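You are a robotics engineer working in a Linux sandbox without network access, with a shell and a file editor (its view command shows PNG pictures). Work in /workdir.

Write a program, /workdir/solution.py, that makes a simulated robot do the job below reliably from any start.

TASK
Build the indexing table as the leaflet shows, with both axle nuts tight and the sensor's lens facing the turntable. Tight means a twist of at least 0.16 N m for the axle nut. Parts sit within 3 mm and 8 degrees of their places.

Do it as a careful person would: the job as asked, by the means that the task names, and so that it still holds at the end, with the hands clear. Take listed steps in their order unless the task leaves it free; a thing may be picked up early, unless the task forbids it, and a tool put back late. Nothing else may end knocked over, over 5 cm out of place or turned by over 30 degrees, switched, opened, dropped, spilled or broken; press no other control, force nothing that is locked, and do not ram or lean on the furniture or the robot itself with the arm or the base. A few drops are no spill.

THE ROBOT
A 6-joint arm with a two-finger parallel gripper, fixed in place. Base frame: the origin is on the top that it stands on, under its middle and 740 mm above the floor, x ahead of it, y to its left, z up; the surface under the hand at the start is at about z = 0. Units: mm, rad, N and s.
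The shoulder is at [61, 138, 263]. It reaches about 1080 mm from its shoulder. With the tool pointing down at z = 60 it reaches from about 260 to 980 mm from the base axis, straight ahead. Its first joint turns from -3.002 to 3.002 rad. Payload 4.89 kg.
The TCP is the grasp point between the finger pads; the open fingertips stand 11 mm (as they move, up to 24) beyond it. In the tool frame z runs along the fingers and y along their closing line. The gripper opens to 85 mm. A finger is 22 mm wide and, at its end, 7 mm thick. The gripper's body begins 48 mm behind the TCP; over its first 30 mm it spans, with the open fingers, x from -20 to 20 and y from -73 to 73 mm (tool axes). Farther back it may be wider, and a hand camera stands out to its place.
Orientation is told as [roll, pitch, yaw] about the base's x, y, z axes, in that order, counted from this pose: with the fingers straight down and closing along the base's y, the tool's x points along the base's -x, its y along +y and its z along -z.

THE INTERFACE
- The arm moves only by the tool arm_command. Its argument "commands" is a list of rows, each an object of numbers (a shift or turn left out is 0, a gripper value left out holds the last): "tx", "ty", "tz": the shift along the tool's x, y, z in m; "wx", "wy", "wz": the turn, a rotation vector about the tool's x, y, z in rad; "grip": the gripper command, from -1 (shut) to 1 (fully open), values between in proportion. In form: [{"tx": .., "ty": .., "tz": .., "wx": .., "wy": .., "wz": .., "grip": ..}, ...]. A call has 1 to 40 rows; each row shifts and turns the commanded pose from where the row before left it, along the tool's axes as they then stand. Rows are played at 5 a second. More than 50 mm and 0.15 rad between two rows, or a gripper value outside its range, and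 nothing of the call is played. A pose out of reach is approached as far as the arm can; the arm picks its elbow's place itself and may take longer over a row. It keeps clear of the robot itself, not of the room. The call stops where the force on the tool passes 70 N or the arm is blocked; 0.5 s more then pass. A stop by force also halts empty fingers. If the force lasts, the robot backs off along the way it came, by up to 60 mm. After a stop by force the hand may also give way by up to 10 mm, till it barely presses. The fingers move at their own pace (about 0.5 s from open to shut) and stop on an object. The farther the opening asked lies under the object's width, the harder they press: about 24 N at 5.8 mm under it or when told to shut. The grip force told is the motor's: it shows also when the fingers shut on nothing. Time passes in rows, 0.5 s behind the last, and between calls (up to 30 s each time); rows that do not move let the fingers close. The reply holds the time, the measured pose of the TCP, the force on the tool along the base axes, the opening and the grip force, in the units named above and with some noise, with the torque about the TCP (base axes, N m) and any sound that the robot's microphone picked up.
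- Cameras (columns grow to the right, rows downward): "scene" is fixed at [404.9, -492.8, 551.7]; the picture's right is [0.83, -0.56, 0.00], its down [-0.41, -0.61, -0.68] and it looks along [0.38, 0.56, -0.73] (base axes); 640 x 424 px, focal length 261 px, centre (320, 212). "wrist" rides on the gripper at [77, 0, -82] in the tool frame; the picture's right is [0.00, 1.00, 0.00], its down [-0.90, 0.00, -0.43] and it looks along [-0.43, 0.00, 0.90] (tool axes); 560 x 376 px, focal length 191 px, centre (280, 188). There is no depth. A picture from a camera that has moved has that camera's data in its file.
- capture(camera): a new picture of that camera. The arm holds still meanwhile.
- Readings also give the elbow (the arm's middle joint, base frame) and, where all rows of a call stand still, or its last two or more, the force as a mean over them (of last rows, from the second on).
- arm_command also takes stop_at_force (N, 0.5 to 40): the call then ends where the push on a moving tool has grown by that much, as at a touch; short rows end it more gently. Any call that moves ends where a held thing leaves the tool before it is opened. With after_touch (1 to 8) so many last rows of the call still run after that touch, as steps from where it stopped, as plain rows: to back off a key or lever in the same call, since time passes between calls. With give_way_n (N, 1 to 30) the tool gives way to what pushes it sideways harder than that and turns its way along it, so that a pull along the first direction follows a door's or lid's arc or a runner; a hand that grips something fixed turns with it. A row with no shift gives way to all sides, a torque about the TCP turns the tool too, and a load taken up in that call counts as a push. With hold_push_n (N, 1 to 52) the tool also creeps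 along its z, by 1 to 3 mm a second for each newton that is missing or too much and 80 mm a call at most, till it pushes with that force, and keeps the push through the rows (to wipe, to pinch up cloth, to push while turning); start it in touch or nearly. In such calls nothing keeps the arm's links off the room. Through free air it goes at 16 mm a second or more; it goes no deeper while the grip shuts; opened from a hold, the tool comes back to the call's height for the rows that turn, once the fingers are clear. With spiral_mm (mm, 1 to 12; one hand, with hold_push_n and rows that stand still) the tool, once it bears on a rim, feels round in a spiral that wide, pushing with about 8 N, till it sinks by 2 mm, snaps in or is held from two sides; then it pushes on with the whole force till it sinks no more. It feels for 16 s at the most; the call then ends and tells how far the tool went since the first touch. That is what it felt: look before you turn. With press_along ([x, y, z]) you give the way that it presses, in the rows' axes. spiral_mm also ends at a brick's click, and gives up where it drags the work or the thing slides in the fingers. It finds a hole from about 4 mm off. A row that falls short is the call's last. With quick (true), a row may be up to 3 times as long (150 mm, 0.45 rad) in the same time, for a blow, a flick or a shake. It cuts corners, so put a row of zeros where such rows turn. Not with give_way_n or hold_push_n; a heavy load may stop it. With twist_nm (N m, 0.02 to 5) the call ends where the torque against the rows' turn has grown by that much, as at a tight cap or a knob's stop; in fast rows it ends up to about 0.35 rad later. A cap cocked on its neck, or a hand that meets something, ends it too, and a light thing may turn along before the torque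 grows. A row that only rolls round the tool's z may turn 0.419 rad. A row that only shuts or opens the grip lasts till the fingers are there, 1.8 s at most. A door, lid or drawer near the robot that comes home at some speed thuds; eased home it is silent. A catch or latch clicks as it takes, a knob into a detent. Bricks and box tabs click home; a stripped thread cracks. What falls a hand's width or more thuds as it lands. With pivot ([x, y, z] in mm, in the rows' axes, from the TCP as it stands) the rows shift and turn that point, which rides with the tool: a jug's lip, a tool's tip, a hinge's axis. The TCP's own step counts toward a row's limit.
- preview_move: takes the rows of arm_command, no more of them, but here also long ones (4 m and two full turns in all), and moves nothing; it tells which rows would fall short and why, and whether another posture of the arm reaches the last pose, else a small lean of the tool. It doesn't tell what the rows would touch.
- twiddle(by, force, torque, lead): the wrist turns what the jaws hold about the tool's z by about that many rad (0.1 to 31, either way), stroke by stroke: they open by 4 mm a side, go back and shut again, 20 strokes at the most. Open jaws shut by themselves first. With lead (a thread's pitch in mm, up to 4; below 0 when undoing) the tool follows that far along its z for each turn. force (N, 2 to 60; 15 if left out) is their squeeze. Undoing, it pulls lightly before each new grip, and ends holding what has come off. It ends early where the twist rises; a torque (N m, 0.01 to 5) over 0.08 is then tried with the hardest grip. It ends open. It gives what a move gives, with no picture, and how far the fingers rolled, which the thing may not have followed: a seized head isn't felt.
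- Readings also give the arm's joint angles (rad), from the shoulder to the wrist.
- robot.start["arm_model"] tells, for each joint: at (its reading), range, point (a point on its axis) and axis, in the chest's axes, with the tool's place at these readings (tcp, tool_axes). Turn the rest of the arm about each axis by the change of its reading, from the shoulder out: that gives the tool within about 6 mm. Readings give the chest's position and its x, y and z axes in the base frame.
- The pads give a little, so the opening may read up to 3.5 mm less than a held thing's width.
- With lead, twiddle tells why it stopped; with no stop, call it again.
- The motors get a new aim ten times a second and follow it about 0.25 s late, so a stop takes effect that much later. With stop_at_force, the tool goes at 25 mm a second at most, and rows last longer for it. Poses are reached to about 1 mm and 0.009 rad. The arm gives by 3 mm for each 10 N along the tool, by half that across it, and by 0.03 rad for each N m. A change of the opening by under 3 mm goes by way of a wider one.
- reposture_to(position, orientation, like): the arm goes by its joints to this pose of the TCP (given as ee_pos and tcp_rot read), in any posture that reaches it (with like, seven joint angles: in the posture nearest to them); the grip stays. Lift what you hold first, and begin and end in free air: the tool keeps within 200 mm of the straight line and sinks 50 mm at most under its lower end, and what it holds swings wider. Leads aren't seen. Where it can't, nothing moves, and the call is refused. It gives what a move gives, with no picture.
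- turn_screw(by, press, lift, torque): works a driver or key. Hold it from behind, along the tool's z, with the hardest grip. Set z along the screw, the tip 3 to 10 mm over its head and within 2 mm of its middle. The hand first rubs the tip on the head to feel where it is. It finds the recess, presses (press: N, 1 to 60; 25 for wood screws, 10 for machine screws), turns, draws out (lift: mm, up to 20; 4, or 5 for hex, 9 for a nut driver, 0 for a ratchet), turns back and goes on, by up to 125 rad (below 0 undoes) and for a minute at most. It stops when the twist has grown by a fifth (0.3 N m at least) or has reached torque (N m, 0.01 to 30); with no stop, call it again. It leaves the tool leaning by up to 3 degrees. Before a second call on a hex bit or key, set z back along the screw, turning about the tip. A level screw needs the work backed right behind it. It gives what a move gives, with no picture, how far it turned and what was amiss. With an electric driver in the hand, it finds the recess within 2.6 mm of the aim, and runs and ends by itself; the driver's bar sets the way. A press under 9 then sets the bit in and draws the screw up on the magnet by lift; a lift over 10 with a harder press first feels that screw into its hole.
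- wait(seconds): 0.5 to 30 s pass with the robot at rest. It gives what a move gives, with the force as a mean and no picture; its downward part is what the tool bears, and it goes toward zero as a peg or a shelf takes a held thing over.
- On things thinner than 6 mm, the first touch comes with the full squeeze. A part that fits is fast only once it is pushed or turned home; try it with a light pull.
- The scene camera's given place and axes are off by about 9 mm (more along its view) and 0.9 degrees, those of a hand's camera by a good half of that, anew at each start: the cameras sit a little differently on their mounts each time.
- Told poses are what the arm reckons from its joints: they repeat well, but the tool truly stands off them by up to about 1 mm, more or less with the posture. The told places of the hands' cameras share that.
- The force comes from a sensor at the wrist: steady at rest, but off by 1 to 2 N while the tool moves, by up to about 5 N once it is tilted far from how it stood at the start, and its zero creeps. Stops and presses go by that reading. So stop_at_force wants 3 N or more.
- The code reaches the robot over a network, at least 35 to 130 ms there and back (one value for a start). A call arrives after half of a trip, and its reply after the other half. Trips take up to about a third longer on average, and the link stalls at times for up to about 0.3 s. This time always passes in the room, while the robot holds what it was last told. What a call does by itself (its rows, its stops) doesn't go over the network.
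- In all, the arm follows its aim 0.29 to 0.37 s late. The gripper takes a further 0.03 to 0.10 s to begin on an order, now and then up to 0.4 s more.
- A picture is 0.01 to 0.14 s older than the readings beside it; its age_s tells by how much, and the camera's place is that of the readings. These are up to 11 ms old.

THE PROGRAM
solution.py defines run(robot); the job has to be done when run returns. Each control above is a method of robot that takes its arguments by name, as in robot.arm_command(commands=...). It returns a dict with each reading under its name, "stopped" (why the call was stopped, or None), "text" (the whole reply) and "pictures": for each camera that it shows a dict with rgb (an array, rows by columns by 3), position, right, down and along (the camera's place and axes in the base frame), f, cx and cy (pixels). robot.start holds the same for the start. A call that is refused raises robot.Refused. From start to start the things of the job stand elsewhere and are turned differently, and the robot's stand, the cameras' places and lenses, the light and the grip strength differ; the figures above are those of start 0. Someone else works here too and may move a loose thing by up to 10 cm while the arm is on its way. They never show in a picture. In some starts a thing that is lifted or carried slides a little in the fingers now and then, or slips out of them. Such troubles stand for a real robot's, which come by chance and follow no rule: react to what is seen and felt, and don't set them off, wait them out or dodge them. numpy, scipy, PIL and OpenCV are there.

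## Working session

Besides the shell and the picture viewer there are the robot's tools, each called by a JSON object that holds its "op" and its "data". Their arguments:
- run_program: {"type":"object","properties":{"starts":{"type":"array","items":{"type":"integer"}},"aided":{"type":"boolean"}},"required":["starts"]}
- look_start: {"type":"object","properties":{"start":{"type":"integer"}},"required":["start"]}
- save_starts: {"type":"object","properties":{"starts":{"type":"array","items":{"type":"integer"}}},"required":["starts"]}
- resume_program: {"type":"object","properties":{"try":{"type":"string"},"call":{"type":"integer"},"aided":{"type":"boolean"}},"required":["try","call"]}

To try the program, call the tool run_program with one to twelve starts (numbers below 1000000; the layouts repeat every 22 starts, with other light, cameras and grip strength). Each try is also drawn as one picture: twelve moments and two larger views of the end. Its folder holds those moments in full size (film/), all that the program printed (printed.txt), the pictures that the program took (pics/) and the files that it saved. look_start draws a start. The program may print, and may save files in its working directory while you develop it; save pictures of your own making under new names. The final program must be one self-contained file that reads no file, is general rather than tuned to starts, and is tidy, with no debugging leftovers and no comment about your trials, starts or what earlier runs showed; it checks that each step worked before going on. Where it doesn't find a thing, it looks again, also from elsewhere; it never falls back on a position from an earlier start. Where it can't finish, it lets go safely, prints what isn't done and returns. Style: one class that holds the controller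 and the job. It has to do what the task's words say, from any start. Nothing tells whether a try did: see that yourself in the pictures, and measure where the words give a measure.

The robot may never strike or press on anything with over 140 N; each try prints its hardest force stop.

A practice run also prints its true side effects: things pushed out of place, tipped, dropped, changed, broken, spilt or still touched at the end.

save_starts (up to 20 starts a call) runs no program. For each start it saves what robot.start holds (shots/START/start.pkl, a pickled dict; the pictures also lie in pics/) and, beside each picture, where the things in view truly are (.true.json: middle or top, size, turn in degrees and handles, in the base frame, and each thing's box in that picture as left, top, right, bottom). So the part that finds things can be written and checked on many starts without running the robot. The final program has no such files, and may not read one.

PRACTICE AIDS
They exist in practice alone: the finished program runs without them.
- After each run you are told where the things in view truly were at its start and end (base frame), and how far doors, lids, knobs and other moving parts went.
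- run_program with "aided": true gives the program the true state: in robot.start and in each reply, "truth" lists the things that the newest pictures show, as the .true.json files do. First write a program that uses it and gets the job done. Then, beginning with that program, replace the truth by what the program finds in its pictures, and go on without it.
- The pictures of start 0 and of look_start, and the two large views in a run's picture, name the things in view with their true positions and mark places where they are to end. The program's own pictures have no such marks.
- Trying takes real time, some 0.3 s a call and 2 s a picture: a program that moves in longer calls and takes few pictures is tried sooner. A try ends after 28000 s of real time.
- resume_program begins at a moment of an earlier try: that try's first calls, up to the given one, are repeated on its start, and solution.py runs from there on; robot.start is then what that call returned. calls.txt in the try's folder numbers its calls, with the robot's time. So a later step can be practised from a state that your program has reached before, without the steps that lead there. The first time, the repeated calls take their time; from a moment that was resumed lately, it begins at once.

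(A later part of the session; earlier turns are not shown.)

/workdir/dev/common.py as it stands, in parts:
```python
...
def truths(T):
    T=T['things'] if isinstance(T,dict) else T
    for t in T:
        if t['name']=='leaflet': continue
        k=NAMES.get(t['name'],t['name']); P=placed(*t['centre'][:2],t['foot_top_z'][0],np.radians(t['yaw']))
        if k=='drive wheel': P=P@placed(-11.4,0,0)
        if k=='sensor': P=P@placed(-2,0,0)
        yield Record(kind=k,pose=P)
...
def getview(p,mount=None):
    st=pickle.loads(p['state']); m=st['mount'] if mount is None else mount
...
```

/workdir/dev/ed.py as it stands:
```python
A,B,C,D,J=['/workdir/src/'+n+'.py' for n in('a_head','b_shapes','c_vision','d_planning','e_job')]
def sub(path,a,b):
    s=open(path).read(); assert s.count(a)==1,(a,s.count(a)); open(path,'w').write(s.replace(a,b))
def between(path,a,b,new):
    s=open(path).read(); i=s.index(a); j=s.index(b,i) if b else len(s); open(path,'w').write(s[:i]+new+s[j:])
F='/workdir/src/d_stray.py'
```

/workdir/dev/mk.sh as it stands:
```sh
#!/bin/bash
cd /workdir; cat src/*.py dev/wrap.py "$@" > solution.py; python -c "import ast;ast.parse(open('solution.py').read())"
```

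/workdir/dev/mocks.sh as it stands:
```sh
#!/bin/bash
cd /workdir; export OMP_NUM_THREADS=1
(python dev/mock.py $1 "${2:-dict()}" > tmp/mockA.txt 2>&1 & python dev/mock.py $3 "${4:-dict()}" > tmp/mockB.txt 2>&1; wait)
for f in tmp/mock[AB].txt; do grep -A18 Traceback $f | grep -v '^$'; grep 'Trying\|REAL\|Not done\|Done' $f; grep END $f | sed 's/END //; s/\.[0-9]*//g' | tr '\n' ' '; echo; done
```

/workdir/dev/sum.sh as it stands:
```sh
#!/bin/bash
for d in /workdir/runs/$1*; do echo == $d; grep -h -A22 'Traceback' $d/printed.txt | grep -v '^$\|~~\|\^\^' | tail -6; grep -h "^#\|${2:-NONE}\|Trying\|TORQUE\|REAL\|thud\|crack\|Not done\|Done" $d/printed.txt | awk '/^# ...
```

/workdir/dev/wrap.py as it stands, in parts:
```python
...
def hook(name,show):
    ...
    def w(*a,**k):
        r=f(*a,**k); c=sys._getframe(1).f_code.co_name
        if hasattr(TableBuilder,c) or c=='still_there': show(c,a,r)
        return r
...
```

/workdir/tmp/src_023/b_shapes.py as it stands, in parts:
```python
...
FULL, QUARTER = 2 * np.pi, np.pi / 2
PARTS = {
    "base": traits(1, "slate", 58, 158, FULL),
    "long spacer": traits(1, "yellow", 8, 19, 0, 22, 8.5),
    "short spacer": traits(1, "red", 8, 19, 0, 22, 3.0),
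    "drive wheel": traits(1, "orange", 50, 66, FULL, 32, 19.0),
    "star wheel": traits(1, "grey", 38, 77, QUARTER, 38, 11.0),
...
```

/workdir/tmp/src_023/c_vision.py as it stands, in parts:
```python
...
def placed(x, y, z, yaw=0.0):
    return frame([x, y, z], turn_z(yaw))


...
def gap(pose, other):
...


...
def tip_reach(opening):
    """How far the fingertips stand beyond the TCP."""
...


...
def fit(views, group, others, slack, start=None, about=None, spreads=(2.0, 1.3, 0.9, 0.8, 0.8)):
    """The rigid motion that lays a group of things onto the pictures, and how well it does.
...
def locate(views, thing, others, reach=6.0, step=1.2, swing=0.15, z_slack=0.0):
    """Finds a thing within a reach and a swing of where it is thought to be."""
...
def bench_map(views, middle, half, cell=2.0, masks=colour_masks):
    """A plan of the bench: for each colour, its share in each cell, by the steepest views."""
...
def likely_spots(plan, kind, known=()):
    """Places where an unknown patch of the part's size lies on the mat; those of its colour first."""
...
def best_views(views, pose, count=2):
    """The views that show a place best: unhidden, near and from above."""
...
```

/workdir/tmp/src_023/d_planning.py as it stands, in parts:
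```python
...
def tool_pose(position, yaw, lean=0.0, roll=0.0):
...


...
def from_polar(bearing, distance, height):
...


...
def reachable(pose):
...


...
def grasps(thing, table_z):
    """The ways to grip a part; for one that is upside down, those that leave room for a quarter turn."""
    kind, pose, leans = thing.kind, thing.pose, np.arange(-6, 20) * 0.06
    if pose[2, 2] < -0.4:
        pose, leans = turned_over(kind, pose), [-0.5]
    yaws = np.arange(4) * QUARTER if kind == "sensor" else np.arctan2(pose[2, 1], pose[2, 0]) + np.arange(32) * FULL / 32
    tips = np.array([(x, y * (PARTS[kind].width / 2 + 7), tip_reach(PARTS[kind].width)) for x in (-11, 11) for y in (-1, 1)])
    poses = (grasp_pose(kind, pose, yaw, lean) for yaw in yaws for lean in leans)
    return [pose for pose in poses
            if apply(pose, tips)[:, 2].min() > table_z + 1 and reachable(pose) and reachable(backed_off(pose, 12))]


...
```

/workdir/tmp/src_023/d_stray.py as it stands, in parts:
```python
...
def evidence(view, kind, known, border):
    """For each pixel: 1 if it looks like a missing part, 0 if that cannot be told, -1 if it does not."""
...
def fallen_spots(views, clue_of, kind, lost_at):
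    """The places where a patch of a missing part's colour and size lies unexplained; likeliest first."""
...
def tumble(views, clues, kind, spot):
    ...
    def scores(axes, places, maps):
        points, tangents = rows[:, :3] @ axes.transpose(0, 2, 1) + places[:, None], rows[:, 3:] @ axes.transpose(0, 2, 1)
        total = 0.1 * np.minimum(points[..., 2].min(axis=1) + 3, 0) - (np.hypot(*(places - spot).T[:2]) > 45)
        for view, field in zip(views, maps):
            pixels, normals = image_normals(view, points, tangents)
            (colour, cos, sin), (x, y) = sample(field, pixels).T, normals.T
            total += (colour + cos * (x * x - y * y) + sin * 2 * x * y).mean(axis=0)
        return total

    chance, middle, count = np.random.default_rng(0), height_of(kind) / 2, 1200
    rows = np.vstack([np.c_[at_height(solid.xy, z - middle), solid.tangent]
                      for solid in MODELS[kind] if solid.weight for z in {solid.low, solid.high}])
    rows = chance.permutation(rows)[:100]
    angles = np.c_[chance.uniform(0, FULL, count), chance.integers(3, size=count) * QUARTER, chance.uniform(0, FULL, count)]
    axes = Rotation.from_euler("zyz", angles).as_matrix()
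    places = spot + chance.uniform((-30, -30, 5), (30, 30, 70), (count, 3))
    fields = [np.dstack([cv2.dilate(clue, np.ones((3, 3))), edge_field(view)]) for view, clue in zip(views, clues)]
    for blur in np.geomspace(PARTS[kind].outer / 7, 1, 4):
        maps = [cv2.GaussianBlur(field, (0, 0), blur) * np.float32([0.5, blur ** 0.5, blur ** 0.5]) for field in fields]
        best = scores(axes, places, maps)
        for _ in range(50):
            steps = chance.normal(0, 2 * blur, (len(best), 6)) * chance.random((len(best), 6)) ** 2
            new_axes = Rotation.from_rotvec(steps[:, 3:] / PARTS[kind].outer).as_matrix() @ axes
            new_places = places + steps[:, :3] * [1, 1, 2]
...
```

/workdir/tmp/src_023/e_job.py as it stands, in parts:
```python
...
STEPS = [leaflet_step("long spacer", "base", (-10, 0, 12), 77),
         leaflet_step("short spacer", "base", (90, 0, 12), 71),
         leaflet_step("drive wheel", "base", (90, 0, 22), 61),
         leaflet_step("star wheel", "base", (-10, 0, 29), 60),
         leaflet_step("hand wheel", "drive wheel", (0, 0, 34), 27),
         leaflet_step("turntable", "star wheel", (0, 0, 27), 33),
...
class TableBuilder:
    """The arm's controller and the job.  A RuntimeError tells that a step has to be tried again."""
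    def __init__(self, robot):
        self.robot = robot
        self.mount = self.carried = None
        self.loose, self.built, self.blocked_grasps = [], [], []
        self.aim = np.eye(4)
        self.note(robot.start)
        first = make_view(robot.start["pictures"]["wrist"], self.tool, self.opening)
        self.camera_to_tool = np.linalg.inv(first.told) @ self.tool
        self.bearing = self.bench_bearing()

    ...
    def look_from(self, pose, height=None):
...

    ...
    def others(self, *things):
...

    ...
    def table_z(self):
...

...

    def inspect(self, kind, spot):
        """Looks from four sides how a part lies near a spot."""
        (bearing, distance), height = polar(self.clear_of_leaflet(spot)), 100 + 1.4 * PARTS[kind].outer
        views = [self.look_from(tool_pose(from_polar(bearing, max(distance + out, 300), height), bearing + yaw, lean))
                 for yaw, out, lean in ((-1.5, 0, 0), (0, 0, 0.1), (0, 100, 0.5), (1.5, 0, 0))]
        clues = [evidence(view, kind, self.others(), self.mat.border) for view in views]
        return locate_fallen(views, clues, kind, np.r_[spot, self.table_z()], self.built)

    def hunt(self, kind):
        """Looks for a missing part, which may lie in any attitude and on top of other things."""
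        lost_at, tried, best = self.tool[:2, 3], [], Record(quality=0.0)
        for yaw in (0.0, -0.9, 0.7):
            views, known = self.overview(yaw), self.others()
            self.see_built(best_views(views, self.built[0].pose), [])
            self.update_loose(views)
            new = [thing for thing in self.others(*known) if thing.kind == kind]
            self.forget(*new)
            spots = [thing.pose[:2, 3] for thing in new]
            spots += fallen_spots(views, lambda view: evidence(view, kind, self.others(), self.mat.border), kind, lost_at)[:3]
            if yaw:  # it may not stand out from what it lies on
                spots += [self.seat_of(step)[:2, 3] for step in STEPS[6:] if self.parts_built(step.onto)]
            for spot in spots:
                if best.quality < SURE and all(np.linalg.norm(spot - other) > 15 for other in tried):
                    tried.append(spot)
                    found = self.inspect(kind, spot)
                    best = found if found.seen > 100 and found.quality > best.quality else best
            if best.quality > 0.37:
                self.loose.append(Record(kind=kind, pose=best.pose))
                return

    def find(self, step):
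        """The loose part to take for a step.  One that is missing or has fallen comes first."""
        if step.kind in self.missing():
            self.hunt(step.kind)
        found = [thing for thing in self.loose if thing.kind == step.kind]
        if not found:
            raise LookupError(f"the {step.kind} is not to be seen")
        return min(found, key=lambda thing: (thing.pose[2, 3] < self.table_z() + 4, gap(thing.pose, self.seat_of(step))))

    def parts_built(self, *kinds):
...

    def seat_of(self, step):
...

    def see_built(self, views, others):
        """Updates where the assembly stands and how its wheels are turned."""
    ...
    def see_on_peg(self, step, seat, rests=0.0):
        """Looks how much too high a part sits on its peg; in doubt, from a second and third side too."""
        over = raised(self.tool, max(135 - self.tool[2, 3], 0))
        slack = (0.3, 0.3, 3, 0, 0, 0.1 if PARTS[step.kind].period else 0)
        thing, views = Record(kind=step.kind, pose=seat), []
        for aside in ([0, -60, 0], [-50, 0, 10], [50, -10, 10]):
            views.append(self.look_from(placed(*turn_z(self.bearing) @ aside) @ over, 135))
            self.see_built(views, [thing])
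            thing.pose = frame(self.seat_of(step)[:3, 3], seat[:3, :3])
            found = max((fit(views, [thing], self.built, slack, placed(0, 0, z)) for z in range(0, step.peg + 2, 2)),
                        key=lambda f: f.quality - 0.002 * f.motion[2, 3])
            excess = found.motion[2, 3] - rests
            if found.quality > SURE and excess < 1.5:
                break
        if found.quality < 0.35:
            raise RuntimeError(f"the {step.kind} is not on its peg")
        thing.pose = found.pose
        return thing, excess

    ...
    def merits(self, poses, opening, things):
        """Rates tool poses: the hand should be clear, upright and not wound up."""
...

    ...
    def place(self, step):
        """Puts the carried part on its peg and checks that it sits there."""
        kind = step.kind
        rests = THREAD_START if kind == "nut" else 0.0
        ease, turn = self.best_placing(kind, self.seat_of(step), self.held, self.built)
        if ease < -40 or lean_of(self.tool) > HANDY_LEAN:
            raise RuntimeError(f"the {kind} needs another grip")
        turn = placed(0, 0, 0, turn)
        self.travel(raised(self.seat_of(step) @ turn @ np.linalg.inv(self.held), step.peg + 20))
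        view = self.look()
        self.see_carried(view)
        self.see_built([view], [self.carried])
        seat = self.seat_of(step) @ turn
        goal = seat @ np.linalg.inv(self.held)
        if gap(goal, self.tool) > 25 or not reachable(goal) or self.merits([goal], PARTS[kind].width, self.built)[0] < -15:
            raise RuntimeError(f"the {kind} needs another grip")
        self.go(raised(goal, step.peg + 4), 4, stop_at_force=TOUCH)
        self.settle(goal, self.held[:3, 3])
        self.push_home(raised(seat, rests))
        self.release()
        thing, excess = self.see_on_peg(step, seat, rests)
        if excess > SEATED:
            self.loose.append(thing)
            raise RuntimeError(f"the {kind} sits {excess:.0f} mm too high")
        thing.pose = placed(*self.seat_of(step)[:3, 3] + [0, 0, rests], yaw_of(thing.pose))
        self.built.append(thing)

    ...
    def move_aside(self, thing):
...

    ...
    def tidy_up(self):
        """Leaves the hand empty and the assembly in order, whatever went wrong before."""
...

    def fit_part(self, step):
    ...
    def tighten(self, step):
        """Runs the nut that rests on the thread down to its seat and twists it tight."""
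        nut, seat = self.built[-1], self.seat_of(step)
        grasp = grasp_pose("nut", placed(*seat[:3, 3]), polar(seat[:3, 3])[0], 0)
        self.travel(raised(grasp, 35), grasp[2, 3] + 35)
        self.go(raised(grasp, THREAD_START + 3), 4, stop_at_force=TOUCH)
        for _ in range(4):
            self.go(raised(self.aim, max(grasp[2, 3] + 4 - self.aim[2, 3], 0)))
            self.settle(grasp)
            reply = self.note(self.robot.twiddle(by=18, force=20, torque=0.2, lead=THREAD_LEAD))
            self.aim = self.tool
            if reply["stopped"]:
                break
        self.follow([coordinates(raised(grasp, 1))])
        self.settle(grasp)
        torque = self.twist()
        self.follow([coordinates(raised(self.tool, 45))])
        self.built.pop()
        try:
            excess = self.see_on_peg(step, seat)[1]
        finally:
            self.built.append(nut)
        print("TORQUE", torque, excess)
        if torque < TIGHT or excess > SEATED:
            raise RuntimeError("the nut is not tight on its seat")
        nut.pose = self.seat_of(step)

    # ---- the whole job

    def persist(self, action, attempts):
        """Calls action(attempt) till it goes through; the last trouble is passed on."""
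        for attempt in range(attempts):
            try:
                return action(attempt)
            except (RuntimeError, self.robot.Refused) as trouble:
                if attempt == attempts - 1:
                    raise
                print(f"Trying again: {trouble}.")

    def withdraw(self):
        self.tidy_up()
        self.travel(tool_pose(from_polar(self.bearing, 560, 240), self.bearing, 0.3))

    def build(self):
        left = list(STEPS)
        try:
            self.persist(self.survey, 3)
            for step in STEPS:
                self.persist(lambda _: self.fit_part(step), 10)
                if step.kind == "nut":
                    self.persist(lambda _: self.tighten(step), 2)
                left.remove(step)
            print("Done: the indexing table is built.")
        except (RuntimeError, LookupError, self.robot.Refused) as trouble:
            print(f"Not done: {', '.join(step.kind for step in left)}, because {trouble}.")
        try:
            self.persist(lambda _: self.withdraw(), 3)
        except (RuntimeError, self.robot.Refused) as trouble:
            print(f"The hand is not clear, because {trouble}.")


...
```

View /workdir/tmp/ls.png

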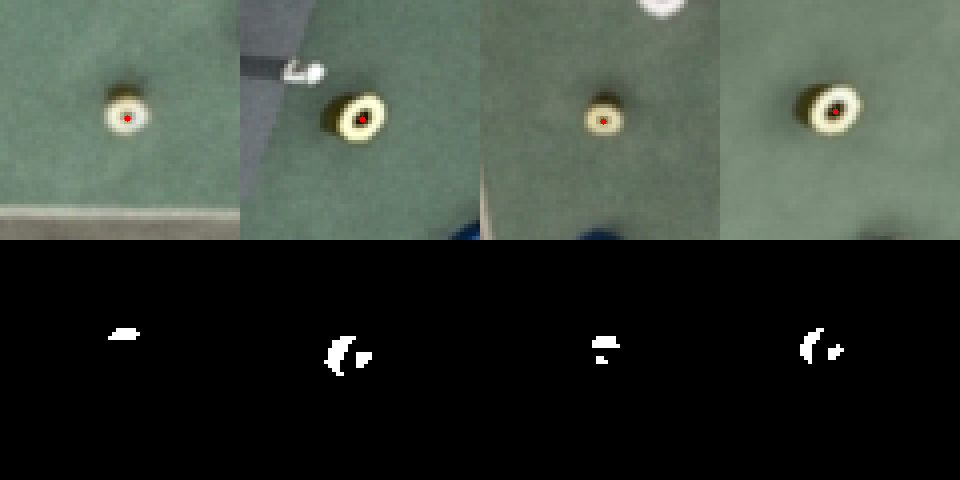

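```bash
cd /workdir && cat dev/surveyeval.py; cat dev/common.py
```

```text
# margins of detect on the stored surveys
exec(open('/workdir/dev/common.py').read())
from multiprocessing import Pool
cv2.setNumThreads(1)
def one(r):
    L=load(r); S=[]
    for p in L:
        if 'pick' in p['name']: break
        S.append(p)
    if len(S)!=10 or len(L)<11 or not p['truth']: return []
    st=Record(**pickle.loads(p['state'])); V=[getview(q,st.mount) for q in S]
    T=[t for q in S for t in truths(q['truth'])]; plan=bench_map(V,from_polar(st.bearing,520,0),600); out=[]; z=st.built[0].pose[2,3]
    rb=rough_base(bench_map([mount_view(getview(q),np.eye(4),22) for q in S[:4]],from_polar(st.bearing,520,0),600))
    if gap(rb.pose,st.built[0].pose)>25: print(r,'BASE',gap(rb.pose,st.built[0].pose))
    for kind in list(PARTS)[1:]:
        for spot,score in likely_spots(plan,kind,st.built):
            th=Record(kind=kind,pose=placed(*spot,z)); reach=4+PARTS[kind].outer/9
            f=locate(best_views(V,th.pose),th,st.built,reach,reach/5,FULL)
            t=min(T,key=lambda t:gap(t.pose,f.pose)); d=gap(t.pose,f.pose)
            out.append((r,kind,'true' if t.kind==kind and d<4 else 'other' if d<PARTS[kind].inner+PARTS[t.kind].inner else 'nothing',f.quality,score,t.kind))
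    D=detect(V,plan,list(PARTS)[1:],st.built,z); good=sum(any(t.kind==d.kind and gap(t.pose,d.pose)<4 for t in T) for d in D)
    if good!=13: print(r,'FOUND',good,len(D))
    return out
with Pool(2) as p: R=sum(p.map(one,sys.argv[1:],1),[])
pickle.dump(R,open('/workdir/tmp/survey.pkl','wb'))
for kind in list(PARTS)[1:]:
    print(kind)
    for c in('true','other','nothing'):
        x=sorted([(round(e[3],2),round(e[4],2))+((e[5],) if c=='other' else ()) for e in R if e[1]==kind and e[2]==c],key=lambda e:(e[0]+.3*e[1])*(1 if c=='true' else -1))
        print('   ',c,len(x),[tuple(float(a) if not isinstance(a,str) else a for a in e) for e in x[:4]])
import pickle,sys,json,time,glob,os
exec(''.join(open(f).read() for f in sorted(glob.glob('/workdir/src/*.py'))))
np.set_printoptions(suppress=True,precision=2,linewidth=190)
NAMES={'indexer base':'base','workpiece nest':'nest','axle nut':'nut','optical sensor':'sensor'}
def truths(T):
    T=T['things'] if isinstance(T,dict) else T
    for t in T:
        if t['name']=='leaflet': continue
        k=NAMES.get(t['name'],t['name']); P=placed(*t['centre'][:2],t['foot_top_z'][0],np.radians(t['yaw']))
        if k=='drive wheel': P=P@placed(-11.4,0,0)
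        if k=='sensor': P=P@placed(-2,0,0)
        yield Record(kind=k,pose=P)
def load(run):
    return pickle.load(open(glob.glob(f'/workdir/runs/{run}*/log.pkl')[0],'rb'))
def getview(p,mount=None):
    st=pickle.loads(p['state']); m=st['mount'] if mount is None else mount
    v=mount_view(make_view(p,frame(p['p'],p['R']),p['w']),np.eye(4) if m is None else m); v.rgb=p['rgb']; v.state=Record(**st); return v
def overlay(v,things,centre=None,half=70,k=4,draw=True):
    c=project(v,centre[None])[0] if centre is not None else np.array([280,188])
    x0,y0=int(c[0])-half,int(c[1])-half
    im=cv2.warpAffine(v.rgb,np.array([[k,0,-k*x0],[0,k,-k*y0]],float),(2*half*k,2*half*k),flags=cv2.INTER_CUBIC)
    for t in things if draw else []:
        e=visible_edges(v,t,things)
        for (x,y),w in zip(project(v,e.points),e.weights): cv2.circle(im,(int(round((x-x0)*k)),int(round((y-y0)*k))),1,(255,0,0) if w>.5 else (0,255,255),-1)
    return im
def sheet(ims,cols,name='m'):
    ims=list(ims)
    while len(ims)%cols: ims.append(ims[0]*0)
    cv2.imwrite(f'/workdir/tmp/{name}.png',np.vstack([np.hstack(ims[i:i+cols]) for i in range(0,len(ims),cols)])[:,:,::-1])
def ps(P): return f"[{P[0,3]:.2f} {P[1,3]:.2f} {P[2,3]:.2f} y{np.degrees(yaw_of(P)):.1f} t{np.degrees(np.arccos(min(abs(P[2,2]),1))):.1f}]"
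```

```bash
cd /workdir && cat > /tmp/ls2.py <<'E'
exec(open('/workdir/dev/common.py').read())
from multiprocessing import Pool
cv2.setNumThreads(1)
def one(r):
    L=load(r); S=[]
    for p in L:
        if 'pick' in p['name']: break
        S.append(p)
    if len(S)!=10 or len(L)<11 or not p['truth']: return None
    st=Record(**pickle.loads(p['state'])); V=[getview(q,st.mount) for q in S]
    T=[t for q in S for t in truths(q['truth']) if t.kind=='long spacer'][-1]; plan=bench_map(V,from_polar(st.bearing,520,0),600); z=st.built[0].pose[2,3]
    out=[]
    for i,(spot,score) in enumerate(likely_spots(plan,'long spacer',st.built)):
        if np.linalg.norm(spot-T.pose[:2,3])<10:
            th=Record(kind='long spacer',pose=placed(*spot,z)); reach=4+19/9
            f=locate(best_views(V,th.pose),th,st.built,reach,reach/5,FULL)
            out.append((i,round(score,2),round(float(f.quality),2)))
    return r,out
runs=[os.path.basename(d)+'/' for d in sorted(glob.glob('/workdir/runs/0*')) if os.path.basename(d)>='013' and os.path.exists(d+'/log.pkl')]
def load(run): return pickle.load(open(f'/workdir/runs/{run}log.pkl','rb'))
with Pool(2) as p:
    R=[x for x in p.map(one,runs,1) if x]
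for x in sorted(R,key=lambda x:x[1][0][1] if x[1] else 0)[:12]: print(x)
print(len(R))
E
OMP_NUM_THREADS=1 python /tmp/ls2.py
```

```text
('021_start25/', [(0, 0.79, 0.9)])
('023_start44/', [(0, 0.81, 0.96)])
('017_start3/', [(0, 0.83, 0.81)])
('022_start26/', [(0, 0.83, 0.95)])
('013_start3/', [(0, 0.84, 0.79)])
('021_start26/', [(0, 0.84, 0.94)])
('014_start5/', [(0, 0.85, 0.93)])
('015_start3/', [(0, 0.85, 0.77)])
('021_start27/', [(0, 0.85, 0.96)])
('014_start7/', [(0, 0.87, 0.71)])
('015_start7/', [(0, 0.87, 0.77)])
('017_start7/', [(0, 0.87, 0.76)])
64
```

```bash
cd /workdir && ls runs/017_start3 runs/017_start3/pics | head -30; ls shots/3/pics; cat > /tmp/ls3.py <<'E'
exec(open('/workdir/dev/common.py').read())
rows=[]
for s,r in((3,'017_start3'),(4,'017_start4'),(16,'019_start16')):
    st=pickle.load(open(f'/workdir/shots/{s}/start.pkl','rb'))
    L=pickle.load(open(f'/workdir/runs/{r}/log.pkl','rb'))
    f=sorted(glob.glob(f'/workdir/runs/{r}/pics/*wrist*.png'))[0]; print(f)
    rows.append(np.hstack([st['pictures']['wrist']['rgb'],cv2.imread(f)[:376,:560,::-1],L[0]['rgb']]))
cv2.imwrite('/workdir/tmp/ls.png',np.vstack(rows)[...,::-1])
E
python /tmp/ls3.py
```

```text
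runs/017_start3:
calls.txt
film
film.png
log.pkl
pics
printed.txt
solution.py

runs/017_start3/pics:
000_scene.json
000_scene.png
000_wrist.json
000_wrist.png
004_wrist.json
004_wrist.png
006_wrist.json
006_wrist.png
009_wrist.json
009_wrist.png
011_wrist.json
011_wrist.png
014_wrist.json
014_wrist.png
016_wrist.json
016_wrist.png
019_wrist.json
019_wrist.png
021_wrist.json
021_wrist.png
000_scene.json
000_scene.png
000_scene.true.json
000_wrist.json
000_wrist.png
000_wrist.true.json
/workdir/runs/017_start3/pics/000_wrist.png
/workdir/runs/017_start4/pics/000_wrist.png
/workdir/runs/019_start16/pics/000_wrist.pngTraceback (most recent call last):
  File "/tmp/ls3.py", line 7, in <module>
    rows.append(np.hstack([st['pictures']['wrist']['rgb'],cv2.imread(f)[:376,:560,::-1],L[0]['rgb']]))
                                                                                        ~^^^
IndexError: list index out of range
```

View /workdir/tmp/ls.png

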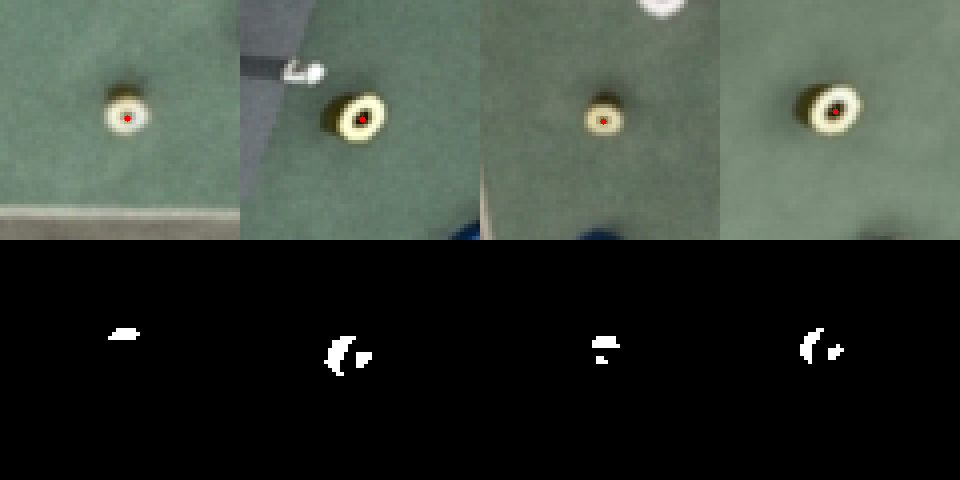

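```bash
cd /workdir && sed -i 's/019_start16/016_start16/' /tmp/ls3.py && python /tmp/ls3.py
```

```text
/workdir/runs/017_start3/pics/000_wrist.png
/workdir/runs/017_start4/pics/000_wrist.png
/workdir/runs/016_start16/pics/000_wrist.png
```

View /workdir/tmp/ls.png

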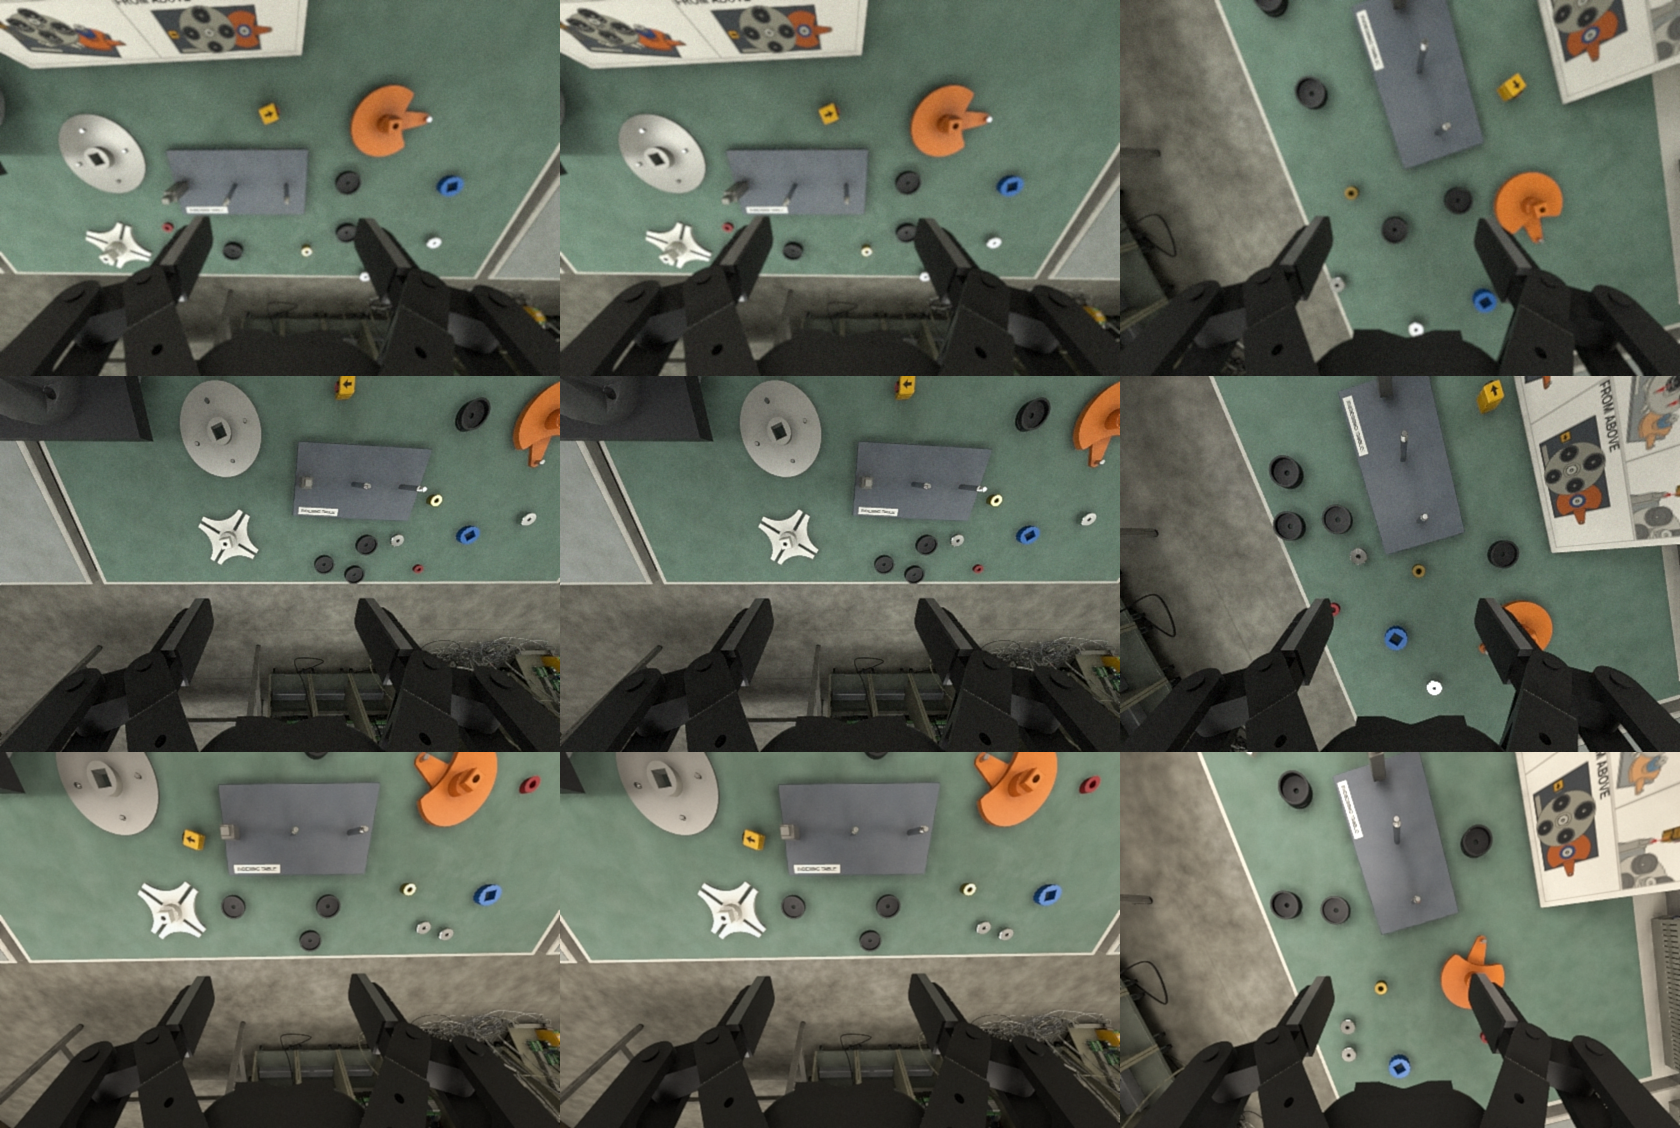

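```bash
cd /workdir && cat > /tmp/e.py <<'E'
exec(open('/workdir/dev/ed.py').read())
# long lines
sub(D,'''    yaws = np.arange(4) * QUARTER if kind == "sensor" else np.arctan2(pose[2, 1], pose[2, 0]) + np.arange(32) * FULL / 32
    tips = np.array([(x, y * (PARTS[kind].width / 2 + 7), tip_reach(PARTS[kind].width)) for x in (-11, 11) for y in (-1, 1)])
''','''    width, uphill = PARTS[kind].width, np.arctan2(pose[2, 1], pose[2, 0])
    yaws = np.arange(4) * QUARTER if kind == "sensor" else uphill + np.arange(32) * FULL / 32
    tips = np.array([(x, side * (width / 2 + 7), tip_reach(width)) for x in (-11, 11) for side in (-1, 1)])
''')
sub(F,'''        points, tangents = rows[:, :3] @ axes.transpose(0, 2, 1) + places[:, None], rows[:, 3:] @ axes.transpose(0, 2, 1)
''','''        points = rows[:, :3] @ axes.transpose(0, 2, 1) + places[:, None]
        tangents = rows[:, 3:] @ axes.transpose(0, 2, 1)
''')
sub(F,'''    angles = np.c_[chance.uniform(0, FULL, count), chance.integers(3, size=count) * QUARTER, chance.uniform(0, FULL, count)]
''','''    angles = np.c_[chance.uniform(0, FULL, count), chance.integers(3, size=count) * QUARTER,
                   chance.uniform(0, FULL, count)]
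''')
sub(J,'''            spots += fallen_spots(views, lambda view: evidence(view, kind, self.others(), self.mat.border), kind, lost_at)[:3]
''','''            spots += fallen_spots(views, lambda view: self.clue(view, kind), kind, lost_at)[:3]
''')
sub(J,'''        clues = [evidence(view, kind, self.others(), self.mat.border) for view in views]
''','''        clues = [self.clue(view, kind) for view in views]
''')
sub(J,'''    def inspect(self, kind, spot):
''','''    def clue(self, view, kind):
        return evidence(view, kind, self.others(), self.mat.border)

    def inspect(self, kind, spot):
''')
sub(J,'''        return min(found, key=lambda thing: (thing.pose[2, 3] < self.table_z() + 4, gap(thing.pose, self.seat_of(step))))
''','''        seat = self.seat_of(step)
        return min(found, key=lambda thing: (thing.pose[2, 3] < self.table_z() + 4, gap(thing.pose, seat)))
''')
sub(J,'''        if gap(goal, self.tool) > 25 or not reachable(goal) or self.merits([goal], PARTS[kind].width, self.built)[0] < -15:
''','''        cramped = self.merits([goal], PARTS[kind].width, self.built)[0] < -15
        if cramped or gap(goal, self.tool) > 25 or not reachable(goal):
''')
# report
sub(J,'''        print("TORQUE", torque, excess)
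''','')
sub(J,'''        nut.pose = self.seat_of(step)
''','''        nut.pose = self.seat_of(step)
        print(f"An axle nut is tight, with a twist of {torque:.2f} N m.")

    def look_over(self):
        """Checks the finished table, and gives the steps whose parts have come off their pegs."""
        self.tidy_up()
        over = [*self.parts_built("turntable")[0].pose[:2, 3], 170]
        views = [self.look_from(tool_pose(over, self.bearing + yaw)) for yaw in (-1.5, 0)]
        self.see_built(views, [])
        gone = [thing for thing in self.parts_built("nest", "sensor")
                if all(fit([view], [thing], self.others(thing), (1, 1, 1, 0, 0, 0)).quality < 0.35 for view in views)]
        self.built = self.others(*gone, *self.loose)
        return [thing.step for thing in gone]
''')
sub(J,'''thing, views = Record(kind=step.kind, pose=seat), []''','''thing, views = Record(kind=step.kind, pose=seat, step=step), []''')
sub(J,'''        left = list(STEPS)
        try:
            self.persist(self.survey, 3)
            for step in STEPS:
                self.persist(lambda _: self.fit_part(step), 10)
                if step.kind == "nut":
                    self.persist(lambda _: self.tighten(step), 2)
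                left.remove(step)
            print("Done: the indexing table is built.")
        except (RuntimeError, LookupError, self.robot.Refused) as trouble:
            print(f"Not done: {', '.join(step.kind for step in left)}, because {trouble}.")
''','''        try:
            self.assemble()
            print("Done: the indexing table is built.")
        except (RuntimeError, LookupError, self.robot.Refused) as trouble:
            undone = ", ".join(step.kind for step in self.steps_left) or "the last check"
            print(f"Not done: {undone}, because {trouble}.")
''')
sub(J,'''    def withdraw(self):
''','''    def assemble(self):
        self.persist(self.survey, 3)
        for _ in range(3):
            for step in list(self.steps_left):
                self.persist(lambda _: self.fit_part(step), 10)
                if step.kind == "nut":
                    self.persist(lambda _: self.tighten(step), 3)
                self.steps_left.remove(step)
            self.steps_left = self.persist(lambda _: self.look_over(), 3)
            if not self.steps_left:
                return
        raise RuntimeError("parts keep coming off their pegs")

    def withdraw(self):
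''')
sub(J,'''        self.aim = np.eye(4)
''','''        self.steps_left = list(STEPS)
        self.aim = np.eye(4)
''')
sub(J,"self.mount = self.carried = None","self.mount = self.mat = self.carried = self.held = None")
E
python /tmp/e.py && awk 'length > 120 {print FILENAME": "FNR": "length}' src/*.py; dev/mk.sh && dev/mocks.sh 3 "{}" 8 "{}"; grep -h 'look_over\|tight, with' tmp/mock[AB].txt | cut -c1-150
```

```text
Done: the indexing table is built.
REAL 45.26984214782715 calls 296
base [-0 0 0 y-0 t0] short spacer [90 0 12 y137 t0] long spacer [-9 0 12 y-33 t0] drive wheel [90 -0 22 y-0 t0] star wheel [-10 0 29 y90 t0] turntable [-10 -0 56 y0 t0] hand wheel [90 0 56 y179 t0] nest [-9 -50 62 y160 t0] nest [-10 50 62 y-137 t0] nest [40 0 62 y83 t0] nest [-60 -0 62 y112 t0] sensor [-112 0 62 y0 t0] nut [90 -0 71 y-176 t0] nut [-10 -0 77 y0 t0] 
Done: the indexing table is built.
REAL 46.40781283378601 calls 279
base [0 0 0 y0 t0] short spacer [90 0 12 y12 t0] long spacer [-9 0 12 y158 t0] drive wheel [90 -0 22 y-0 t0] star wheel [-10 0 29 y90 t0] turntable [-10 -0 56 y-0 t0] hand wheel [90 0 56 y179 t0] nest [-60 -0 62 y19 t0] nest [-9 -50 62 y26 t0] nest [40 -0 62 y68 t0] nest [-9 49 62 y24 t0] sensor [-111 0 62 y0 t0] nut [-9 -0 77 y125 t0] nut [90 -0 71 y81 t0] 
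An axle nut is tight, with a twist of 0.22 N m.
An axle nut is tight, with a twist of 0.22 N m.
#293 PIC 79 look<look_from<look_over
#295 PIC 80 look<look_from<look_over
An axle nut is tight, with a twist of 0.22 N m.
An axle nut is tight, with a twist of 0.22 N m.
#276 PIC 77 look<look_from<look_over
#278 PIC 78 look<look_from<look_over
```

```bash
cd /workdir && cat > dev/x_gone.py <<'E'

# experiment: before the last look, a nest is taken off and laid on the mat without the job's knowledge
_lo=TableBuilder.look_over
def look_over(s):
    if not hasattr(s,'did'):
        s.did=1; print('FIRST LOOK',_lo(s))
        n=s.parts_built('nest')[1]; ghost=Record(**n.__dict__)
        s.built=s.others(n); s.loose=[n]; s.move_aside(n); s.loose=[]; s.built.append(ghost)
    r=_lo(s); print('LOOK',r); return r
TableBuilder.look_over=look_over
E
dev/mk.sh dev/x_gone.py && dev/mocks.sh 3 "{}" 8 "{}"; grep -h 'LOOK\|FIT <genexpr>' tmp/mock[AB].txt | cut -c1-150; sed -i "s/ or c=='still_there'/ or c=='still_there' or sys._getframe(2).f_code.co_name=='look_over' and c=='<genexpr>'/" dev/wrap.py; dev/mk.sh dev/x_gone.py; python --version
```

```text
Done: the indexing table is built.
REAL 43.59941649436951 calls 296
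base [-0 0 0 y-0 t0] short spacer [90 0 12 y137 t0] long spacer [-9 0 12 y-33 t0] drive wheel [90 -0 22 y-0 t0] star wheel [-10 0 29 y90 t0] turntable [-10 -0 56 y0 t0] hand wheel [90 0 56 y179 t0] nest [-9 -50 62 y160 t0] nest [-10 50 62 y-137 t0] nest [40 0 62 y83 t0] nest [-60 -0 62 y112 t0] sensor [-112 0 62 y0 t0] nut [90 -0 71 y-176 t0] nut [-10 -0 77 y0 t0] 
Done: the indexing table is built.
REAL 46.023006200790405 calls 279
base [0 0 0 y0 t0] short spacer [90 0 12 y12 t0] long spacer [-9 0 12 y158 t0] drive wheel [90 -0 22 y-0 t0] star wheel [-10 0 29 y90 t0] turntable [-10 -0 56 y-0 t0] hand wheel [90 0 56 y179 t0] nest [-60 -0 62 y19 t0] nest [-9 -50 62 y26 t0] nest [40 -0 62 y68 t0] nest [-9 49 62 y24 t0] sensor [-111 0 62 y0 t0] nut [-9 -0 77 y125 t0] nut [90 -0 71 y81 t0] 
Python 3.13.15
```

{"op": "run_program", "data": {"starts": [47,48], "aided": true}}

```text
start 47: the program ran to its end; ended at 966 s after 380 calls; force stops 0; side effects: none; picture: runs/026_start47/film.png
truly, at the start (base frame, mm): indexer base middle [192.0, 489.0, 45.0], turned 91.0 degrees; short spacer middle [301.0, 318.0, 5.0], turned -163.0 degrees; long spacer middle [359.0, 631.0, 9.0], turned 41.0 degrees; drive wheel middle [73.0, 755.0, 24.0], turned 96.0 degrees; star wheel middle [359.0, 189.0, 23.0], turned 108.0 degrees; turntable middle [141.0, 235.0, 10.0], turned 106.0 degrees; hand wheel middle [190.0, 903.0, 7.0], turned -73.0 degrees; workpiece nest middle [367.0, 457.0, 8.0], turned -110.0 degrees; workpiece nest middle [310.0, 718.0, 8.0], turned 12.0 degrees; workpiece nest middle [187.0, 701.0, 8.0], turned 158.0 degrees; workpiece nest middle [376.0, 309.0, 8.0], turned 172.0 degrees; optical sensor middle [60.0, 550.0, 14.0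], turned 112.0 degrees; axle nut middle [331.0, 919.0, 7.0], turned -78.0 degrees; axle nut middle [443.0, 786.0, 7.0], turned 99.0 degrees
truly, at the end (base frame, mm): indexer base middle [192.0, 489.0, 45.0], turned 91.0 degrees; drive wheel middle [190.0, 591.0, 46.0], turned 90.0 degrees; turntable middle [192.0, 479.0, 66.0], turned 93.0 degrees; hand wheel middle [190.0, 579.0, 63.0], turned -89.0 degrees; workpiece nest middle [242.0, 483.0, 70.0], turned -120.0 degrees; workpiece nest middle [142.0, 476.0, 70.0], turned -17.0 degrees; workpiece nest middle [189.0, 529.0, 70.0], turned -92.0 degrees; workpiece nest middle [195.0, 429.0, 70.0], turned -154.0 degrees; optical sensor middle [193.0, 379.0, 76.0], turned 91.0 degrees; axle nut middle [190.0, 579.0, 78.0], turned -77.0 degrees; axle nut middle [192.0, 479.0, 84.0], turned 31.0 degrees; leaflet middle [-108.0, 383.0, 133.0], turned 93.0 degrees

start 48: the program ran to its end; ended at 1000 s after 411 calls; force stops 0; side effects: none; picture: runs/026_start48/film.png
truly, at the start (base frame, mm): indexer base middle [218.0, 498.0, 45.0], turned 87.0 degrees; short spacer middle [416.0, 687.0, 5.0], turned -168.0 degrees; long spacer middle [249.0, 668.0, 9.0], turned -32.0 degrees; drive wheel middle [119.0, 835.0, 24.0], turned 16.0 degrees; star wheel middle [335.0, 219.0, 23.0], turned 101.0 degrees; turntable middle [129.0, 226.0, 10.0], turned 111.0 degrees; hand wheel middle [326.0, 775.0, 7.0], turned -142.0 degrees; workpiece nest middle [402.0, 447.0, 8.0], turned -99.0 degrees; workpiece nest middle [351.0, 542.0, 8.0], turned -168.0 degrees; workpiece nest middle [101.0, 687.0, 8.0], turned -179.0 degrees; workpiece nest middle [431.0, 527.0, 8.0], turned -141.0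 degrees; optical sensor middle [65.0, 445.0, 14.0], turned -86.0 degrees; axle nut middle [289.0, 892.0, 7.0], turned -8.0 degrees; axle nut middle [339.0, 611.0, 7.0], turned 40.0 degrees; leaflet middle [-80.0, 503.0, 133.0], turned 90.0 degrees
truly, at the end (base frame, mm): indexer base middle [218.0, 497.0, 45.0], turned 87.0 degrees; drive wheel middle [222.0, 599.0, 46.0], turned 87.0 degrees; turntable middle [217.0, 487.0, 66.0], turned 86.0 degrees; hand wheel middle [222.0, 588.0, 63.0], turned -93.0 degrees; workpiece nest middle [213.0, 438.0, 70.0], turned -88.0 degrees; workpiece nest middle [267.0, 484.0, 70.0], turned 172.0 degrees; workpiece nest middle [221.0, 537.0, 70.0], turned -150.0 degrees; workpiece nest middle [167.0, 491.0, 70.0], turned -130.0 degrees; optical sensor middle [213.0, 388.0, 76.0], turned 87.0 degrees; axle nut middle [222.0, 587.0, 78.0], turned -1.0 degrees; axle nut middle [217.0, 487.0, 84.0], turned 137.0 degrees; leaflet middle [-80.0, 503.0, 133.0], turned 90.0 degrees
```

```bash
cd /workdir && dev/sum.sh 026 'LOOK\|FIT <genexpr>\|tight, with' | cut -c1-140
```

```text
== /workdir/runs/026_start47
#145 Trying again: the nut needs another grip.
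#187 An axle nut is tight, with a twist of 0.23 N m.
#227 An axle nut is tight, with a twist of 0.28 N m.
#322     FIT <genexpr> nest q0.37 n78 [241.51 481.84 60.57 y-11.4 t0.0] d[-0.13  0.39 -0.32] dy-0.0 TRUE [242.00 482.00 62.00 y-121.0 t0.0] 
#322     FIT <genexpr> nest q0.57 n99 [188.97 528.05 60.48 y17.9 t0.0] d[ 0.28 -0.26 -0.41] dy-0.0 TRUE [189.00 529.00 62.00 y178.0 t0.0] 0
#322     FIT <genexpr> nest q0.46 n94 [194.97 428.66 60.80 y33.4 t0.0] d[ 0.18  0.17 -0.1 ] dy-0.0 TRUE [195.00 429.00 62.00 y-155.0 t0.0] 0
#322     FIT <genexpr> nest q0.74 n93 [141.72 475.36 61.11 y-26.8 t0.0] d[-0.11  0.02  0.22] dy0.0 TRUE [142.00 476.00 62.00 y-17.0 t0.0] 0
#322     FIT <genexpr> sensor q0.73 n54 [193.53 376.57 60.83 y91.4 t0.0] d[ 0.    0.16 -0.06] dy0.0 TRUE [193.03 377.00 62.00 y91.0 t0.0] 0
#322 FIRST LOOK []
#339     FIT <genexpr> nest q0.38 n100 [241.57 481.82 60.42 y-11.4 t0.0] d[-0.18  0.34 -0.43] dy-0.0 TRUE [242.00 482.00 62.00 y-120.0 t0.0]
#339     FIT <genexpr> nest q0.48 n96 [194.71 428.92 60.62 y33.4 t0.0] d[-0.17  0.39 -0.23] dy0.0 TRUE [195.00 429.00 62.00 y-155.0 t0.0] 0
#339     FIT <genexpr> nest q0.72 n93 [141.74 475.61 61.03 y-26.8 t0.0] d[-0.19  0.22  0.18] dy-0.0 TRUE [142.00 476.00 62.00 y-17.0 t0.0] 0
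#339     FIT <genexpr> sensor q0.75 n54 [193.43 376.63 60.72 y91.3 t0.0] d[-0.14  0.18 -0.12] dy0.0 TRUE [193.03 377.00 62.00 y91.0 t0.0] 0
#339     FIT <genexpr> nest q0.23 n101 [188.64 528.34 60.80 y17.9 t0.0] d[-0.15 -0.01 -0.04] dy-0.0 TRUE [142.00 476.00 62.00 y-17.0 t0.0] 0
#339     FIT <genexpr> nest q0.17 n102 [188.82 528.38 60.79 y17.9 t0.0] d[ 0.02  0.04 -0.06] dy-0.0 TRUE [142.00 476.00 62.00 y-17.0 t0.0] 0
#339 LOOK [namespace(kind='nest', onto='turntable', seat=(0, 50, 6), peg=7)]
#379     FIT <genexpr> nest q0.42 n100 [241.48 482.06 60.32 y-11.0 t0.0] d[-0.14  0.21 -0.49] dy0.0 TRUE [242.00 483.00 62.00 y-120.0 t0.0] 
#379     FIT <genexpr> nest q0.43 n96 [195.11 429.01 60.50 y33.8 t0.0] d[ 0.01  0.41 -0.32] dy0.0 TRUE [195.00 429.00 62.00 y-154.0 t0.0] 0
#379     FIT <genexpr> nest q0.65 n93 [141.69 475.29 60.86 y-26.4 t0.0] d[-0.16  0.17  0.04] dy-0.0 TRUE [142.00 476.00 62.00 y-17.0 t0.0] 0
#379     FIT <genexpr> sensor q0.77 n54 [193.50 376.68 60.75 y91.4 t0.0] d[-0.    0.18 -0.07] dy0.0 TRUE [193.03 377.00 62.00 y91.0 t0.0] 0
#379     FIT <genexpr> nest q0.55 n99 [188.50 528.75 60.52 y18.5 t0.0] d[ 0.13  0.38 -0.29] dy0.0 TRUE [189.00 529.00 62.00 y-92.0 t0.0] 0
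#379 LOOK []
#379 Done: the indexing table is built.
#380 REAL 932.4473042488098 calls 380
== /workdir/runs/026_start48
#31     TEXT mean force: [0.53, -0.12, -0.77] | moment: [0.04, 0.04, 0.0] | joints allow a turn about the tool's z of: [2.967, -3.142] | hea
#31 Trying again: the long spacer has slipped out of the fingers.
#200 An axle nut is tight, with a twist of 0.23 N m.
#246 An axle nut is tight, with a twist of 0.21 N m.
#342     FIT <genexpr> nest q0.55 n79 [267.58 484.49 61.04 y-18.4 t0.0] d[-0.01  0.19 -0.3 ] dy0.0 TRUE [267.00 485.00 62.00 y173.0 t0.0] 0
#342     FIT <genexpr> nest q0.72 n101 [220.78 536.86 61.24 y-3.6 t0.0] d[-0.15 -0.56 -0.1 ] dy0.0 TRUE [220.00 537.00 62.00 y178.0 t0.0] 0
#342     FIT <genexpr> nest q0.61 n97 [214.20 437.96 61.13 y11.1 t0.0] d[-0.27  0.33 -0.21] dy0.0 TRUE [214.00 438.00 62.00 y-87.0 t0.0] 0
#342     FIT <genexpr> nest q0.79 n93 [167.30 490.85 61.67 y11.9 t0.0] d[-0.51  0.09  0.33] dy-0.0 TRUE [167.00 491.00 62.00 y-130.0 t0.0] 0
#342     FIT <genexpr> sensor q0.83 n54 [213.30 385.84 61.34 y87.7 t0.0] d[0.24 0.21 0.  ] dy-0.0 TRUE [212.90 386.00 62.00 y87.0 t0.0] 0
#342 FIRST LOOK []
#359     FIT <genexpr> nest q0.65 n102 [267.81 483.84 61.33 y-18.9 t0.0] d[-0.05  0.13 -0.02] dy-0.0 TRUE [267.00 484.00 62.00 y173.0 t0.0] 
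#359     FIT <genexpr> nest q0.61 n100 [213.83 437.91 61.17 y10.6 t0.0] d[-0.48  0.38 -0.18] dy0.0 TRUE [213.00 438.00 62.00 y-88.0 t0.0] 0
#359     FIT <genexpr> nest q0.77 n93 [167.68 491.22 61.61 y11.3 t0.0] d[-0.45  0.14  0.26] dy-0.0 TRUE [167.00 491.00 62.00 y-130.0 t0.0] 0
#359     FIT <genexpr> sensor q0.87 n54 [213.51 385.83 61.30 y87.6 t0.0] d[ 0.31  0.32 -0.05] dy-0.0 TRUE [212.90 386.00 62.00 y87.0 t0.0] 0
#359     FIT <genexpr> nest q0.19 n99 [221.53 536.95 61.25 y-4.1 t0.0] d[-0.15 -0.31 -0.1 ] dy-0.0 TRUE [267.00 484.00 62.00 y173.0 t0.0] 0
#359     FIT <genexpr> nest q0.15 n101 [221.74 537.26 61.46 y-4.1 t0.0] d[ 0.05 -0.    0.11] dy0.0 TRUE [267.00 484.00 62.00 y173.0 t0.0] 0
#359 LOOK [namespace(kind='nest', onto='turntable', seat=(0, 50, 6), peg=7)]
#382 Trying again: the nest is not between the fingers.
#385 Trying again: the nest is no longer where it was.
#410     FIT <genexpr> nest q0.66 n100 [267.61 483.85 61.02 y-19.0 t0.0] d[-0.19  0.22 -0.22] dy-0.0 TRUE [267.00 484.00 62.00 y172.0 t0.0] 
#410     FIT <genexpr> nest q0.65 n100 [213.77 437.91 60.92 y10.5 t0.0] d[-0.4   0.37 -0.32] dy0.0 TRUE [213.00 438.00 62.00 y-88.0 t0.0] 0
#410     FIT <genexpr> nest q0.77 n93 [167.52 491.29 61.55 y11.2 t0.0] d[-0.56  0.13  0.31] dy-0.0 TRUE [167.00 491.00 62.00 y-130.0 t0.0] 0
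#410     FIT <genexpr> sensor q0.88 n54 [213.38 385.84 61.07 y87.7 t0.0] d[ 0.04  0.33 -0.17] dy-0.0 TRUE [212.90 386.00 62.00 y87.0 t0.0] 0
#410     FIT <genexpr> nest q0.70 n100 [221.48 536.65 61.08 y70.7 t0.0] d[-0.22 -0.61 -0.16] dy-0.0 TRUE [221.00 537.00 62.00 y-150.0 t0.0] 
#410 LOOK []
#410 Done: the indexing table is built.
#411 REAL 953.6623659133911 calls 411
```

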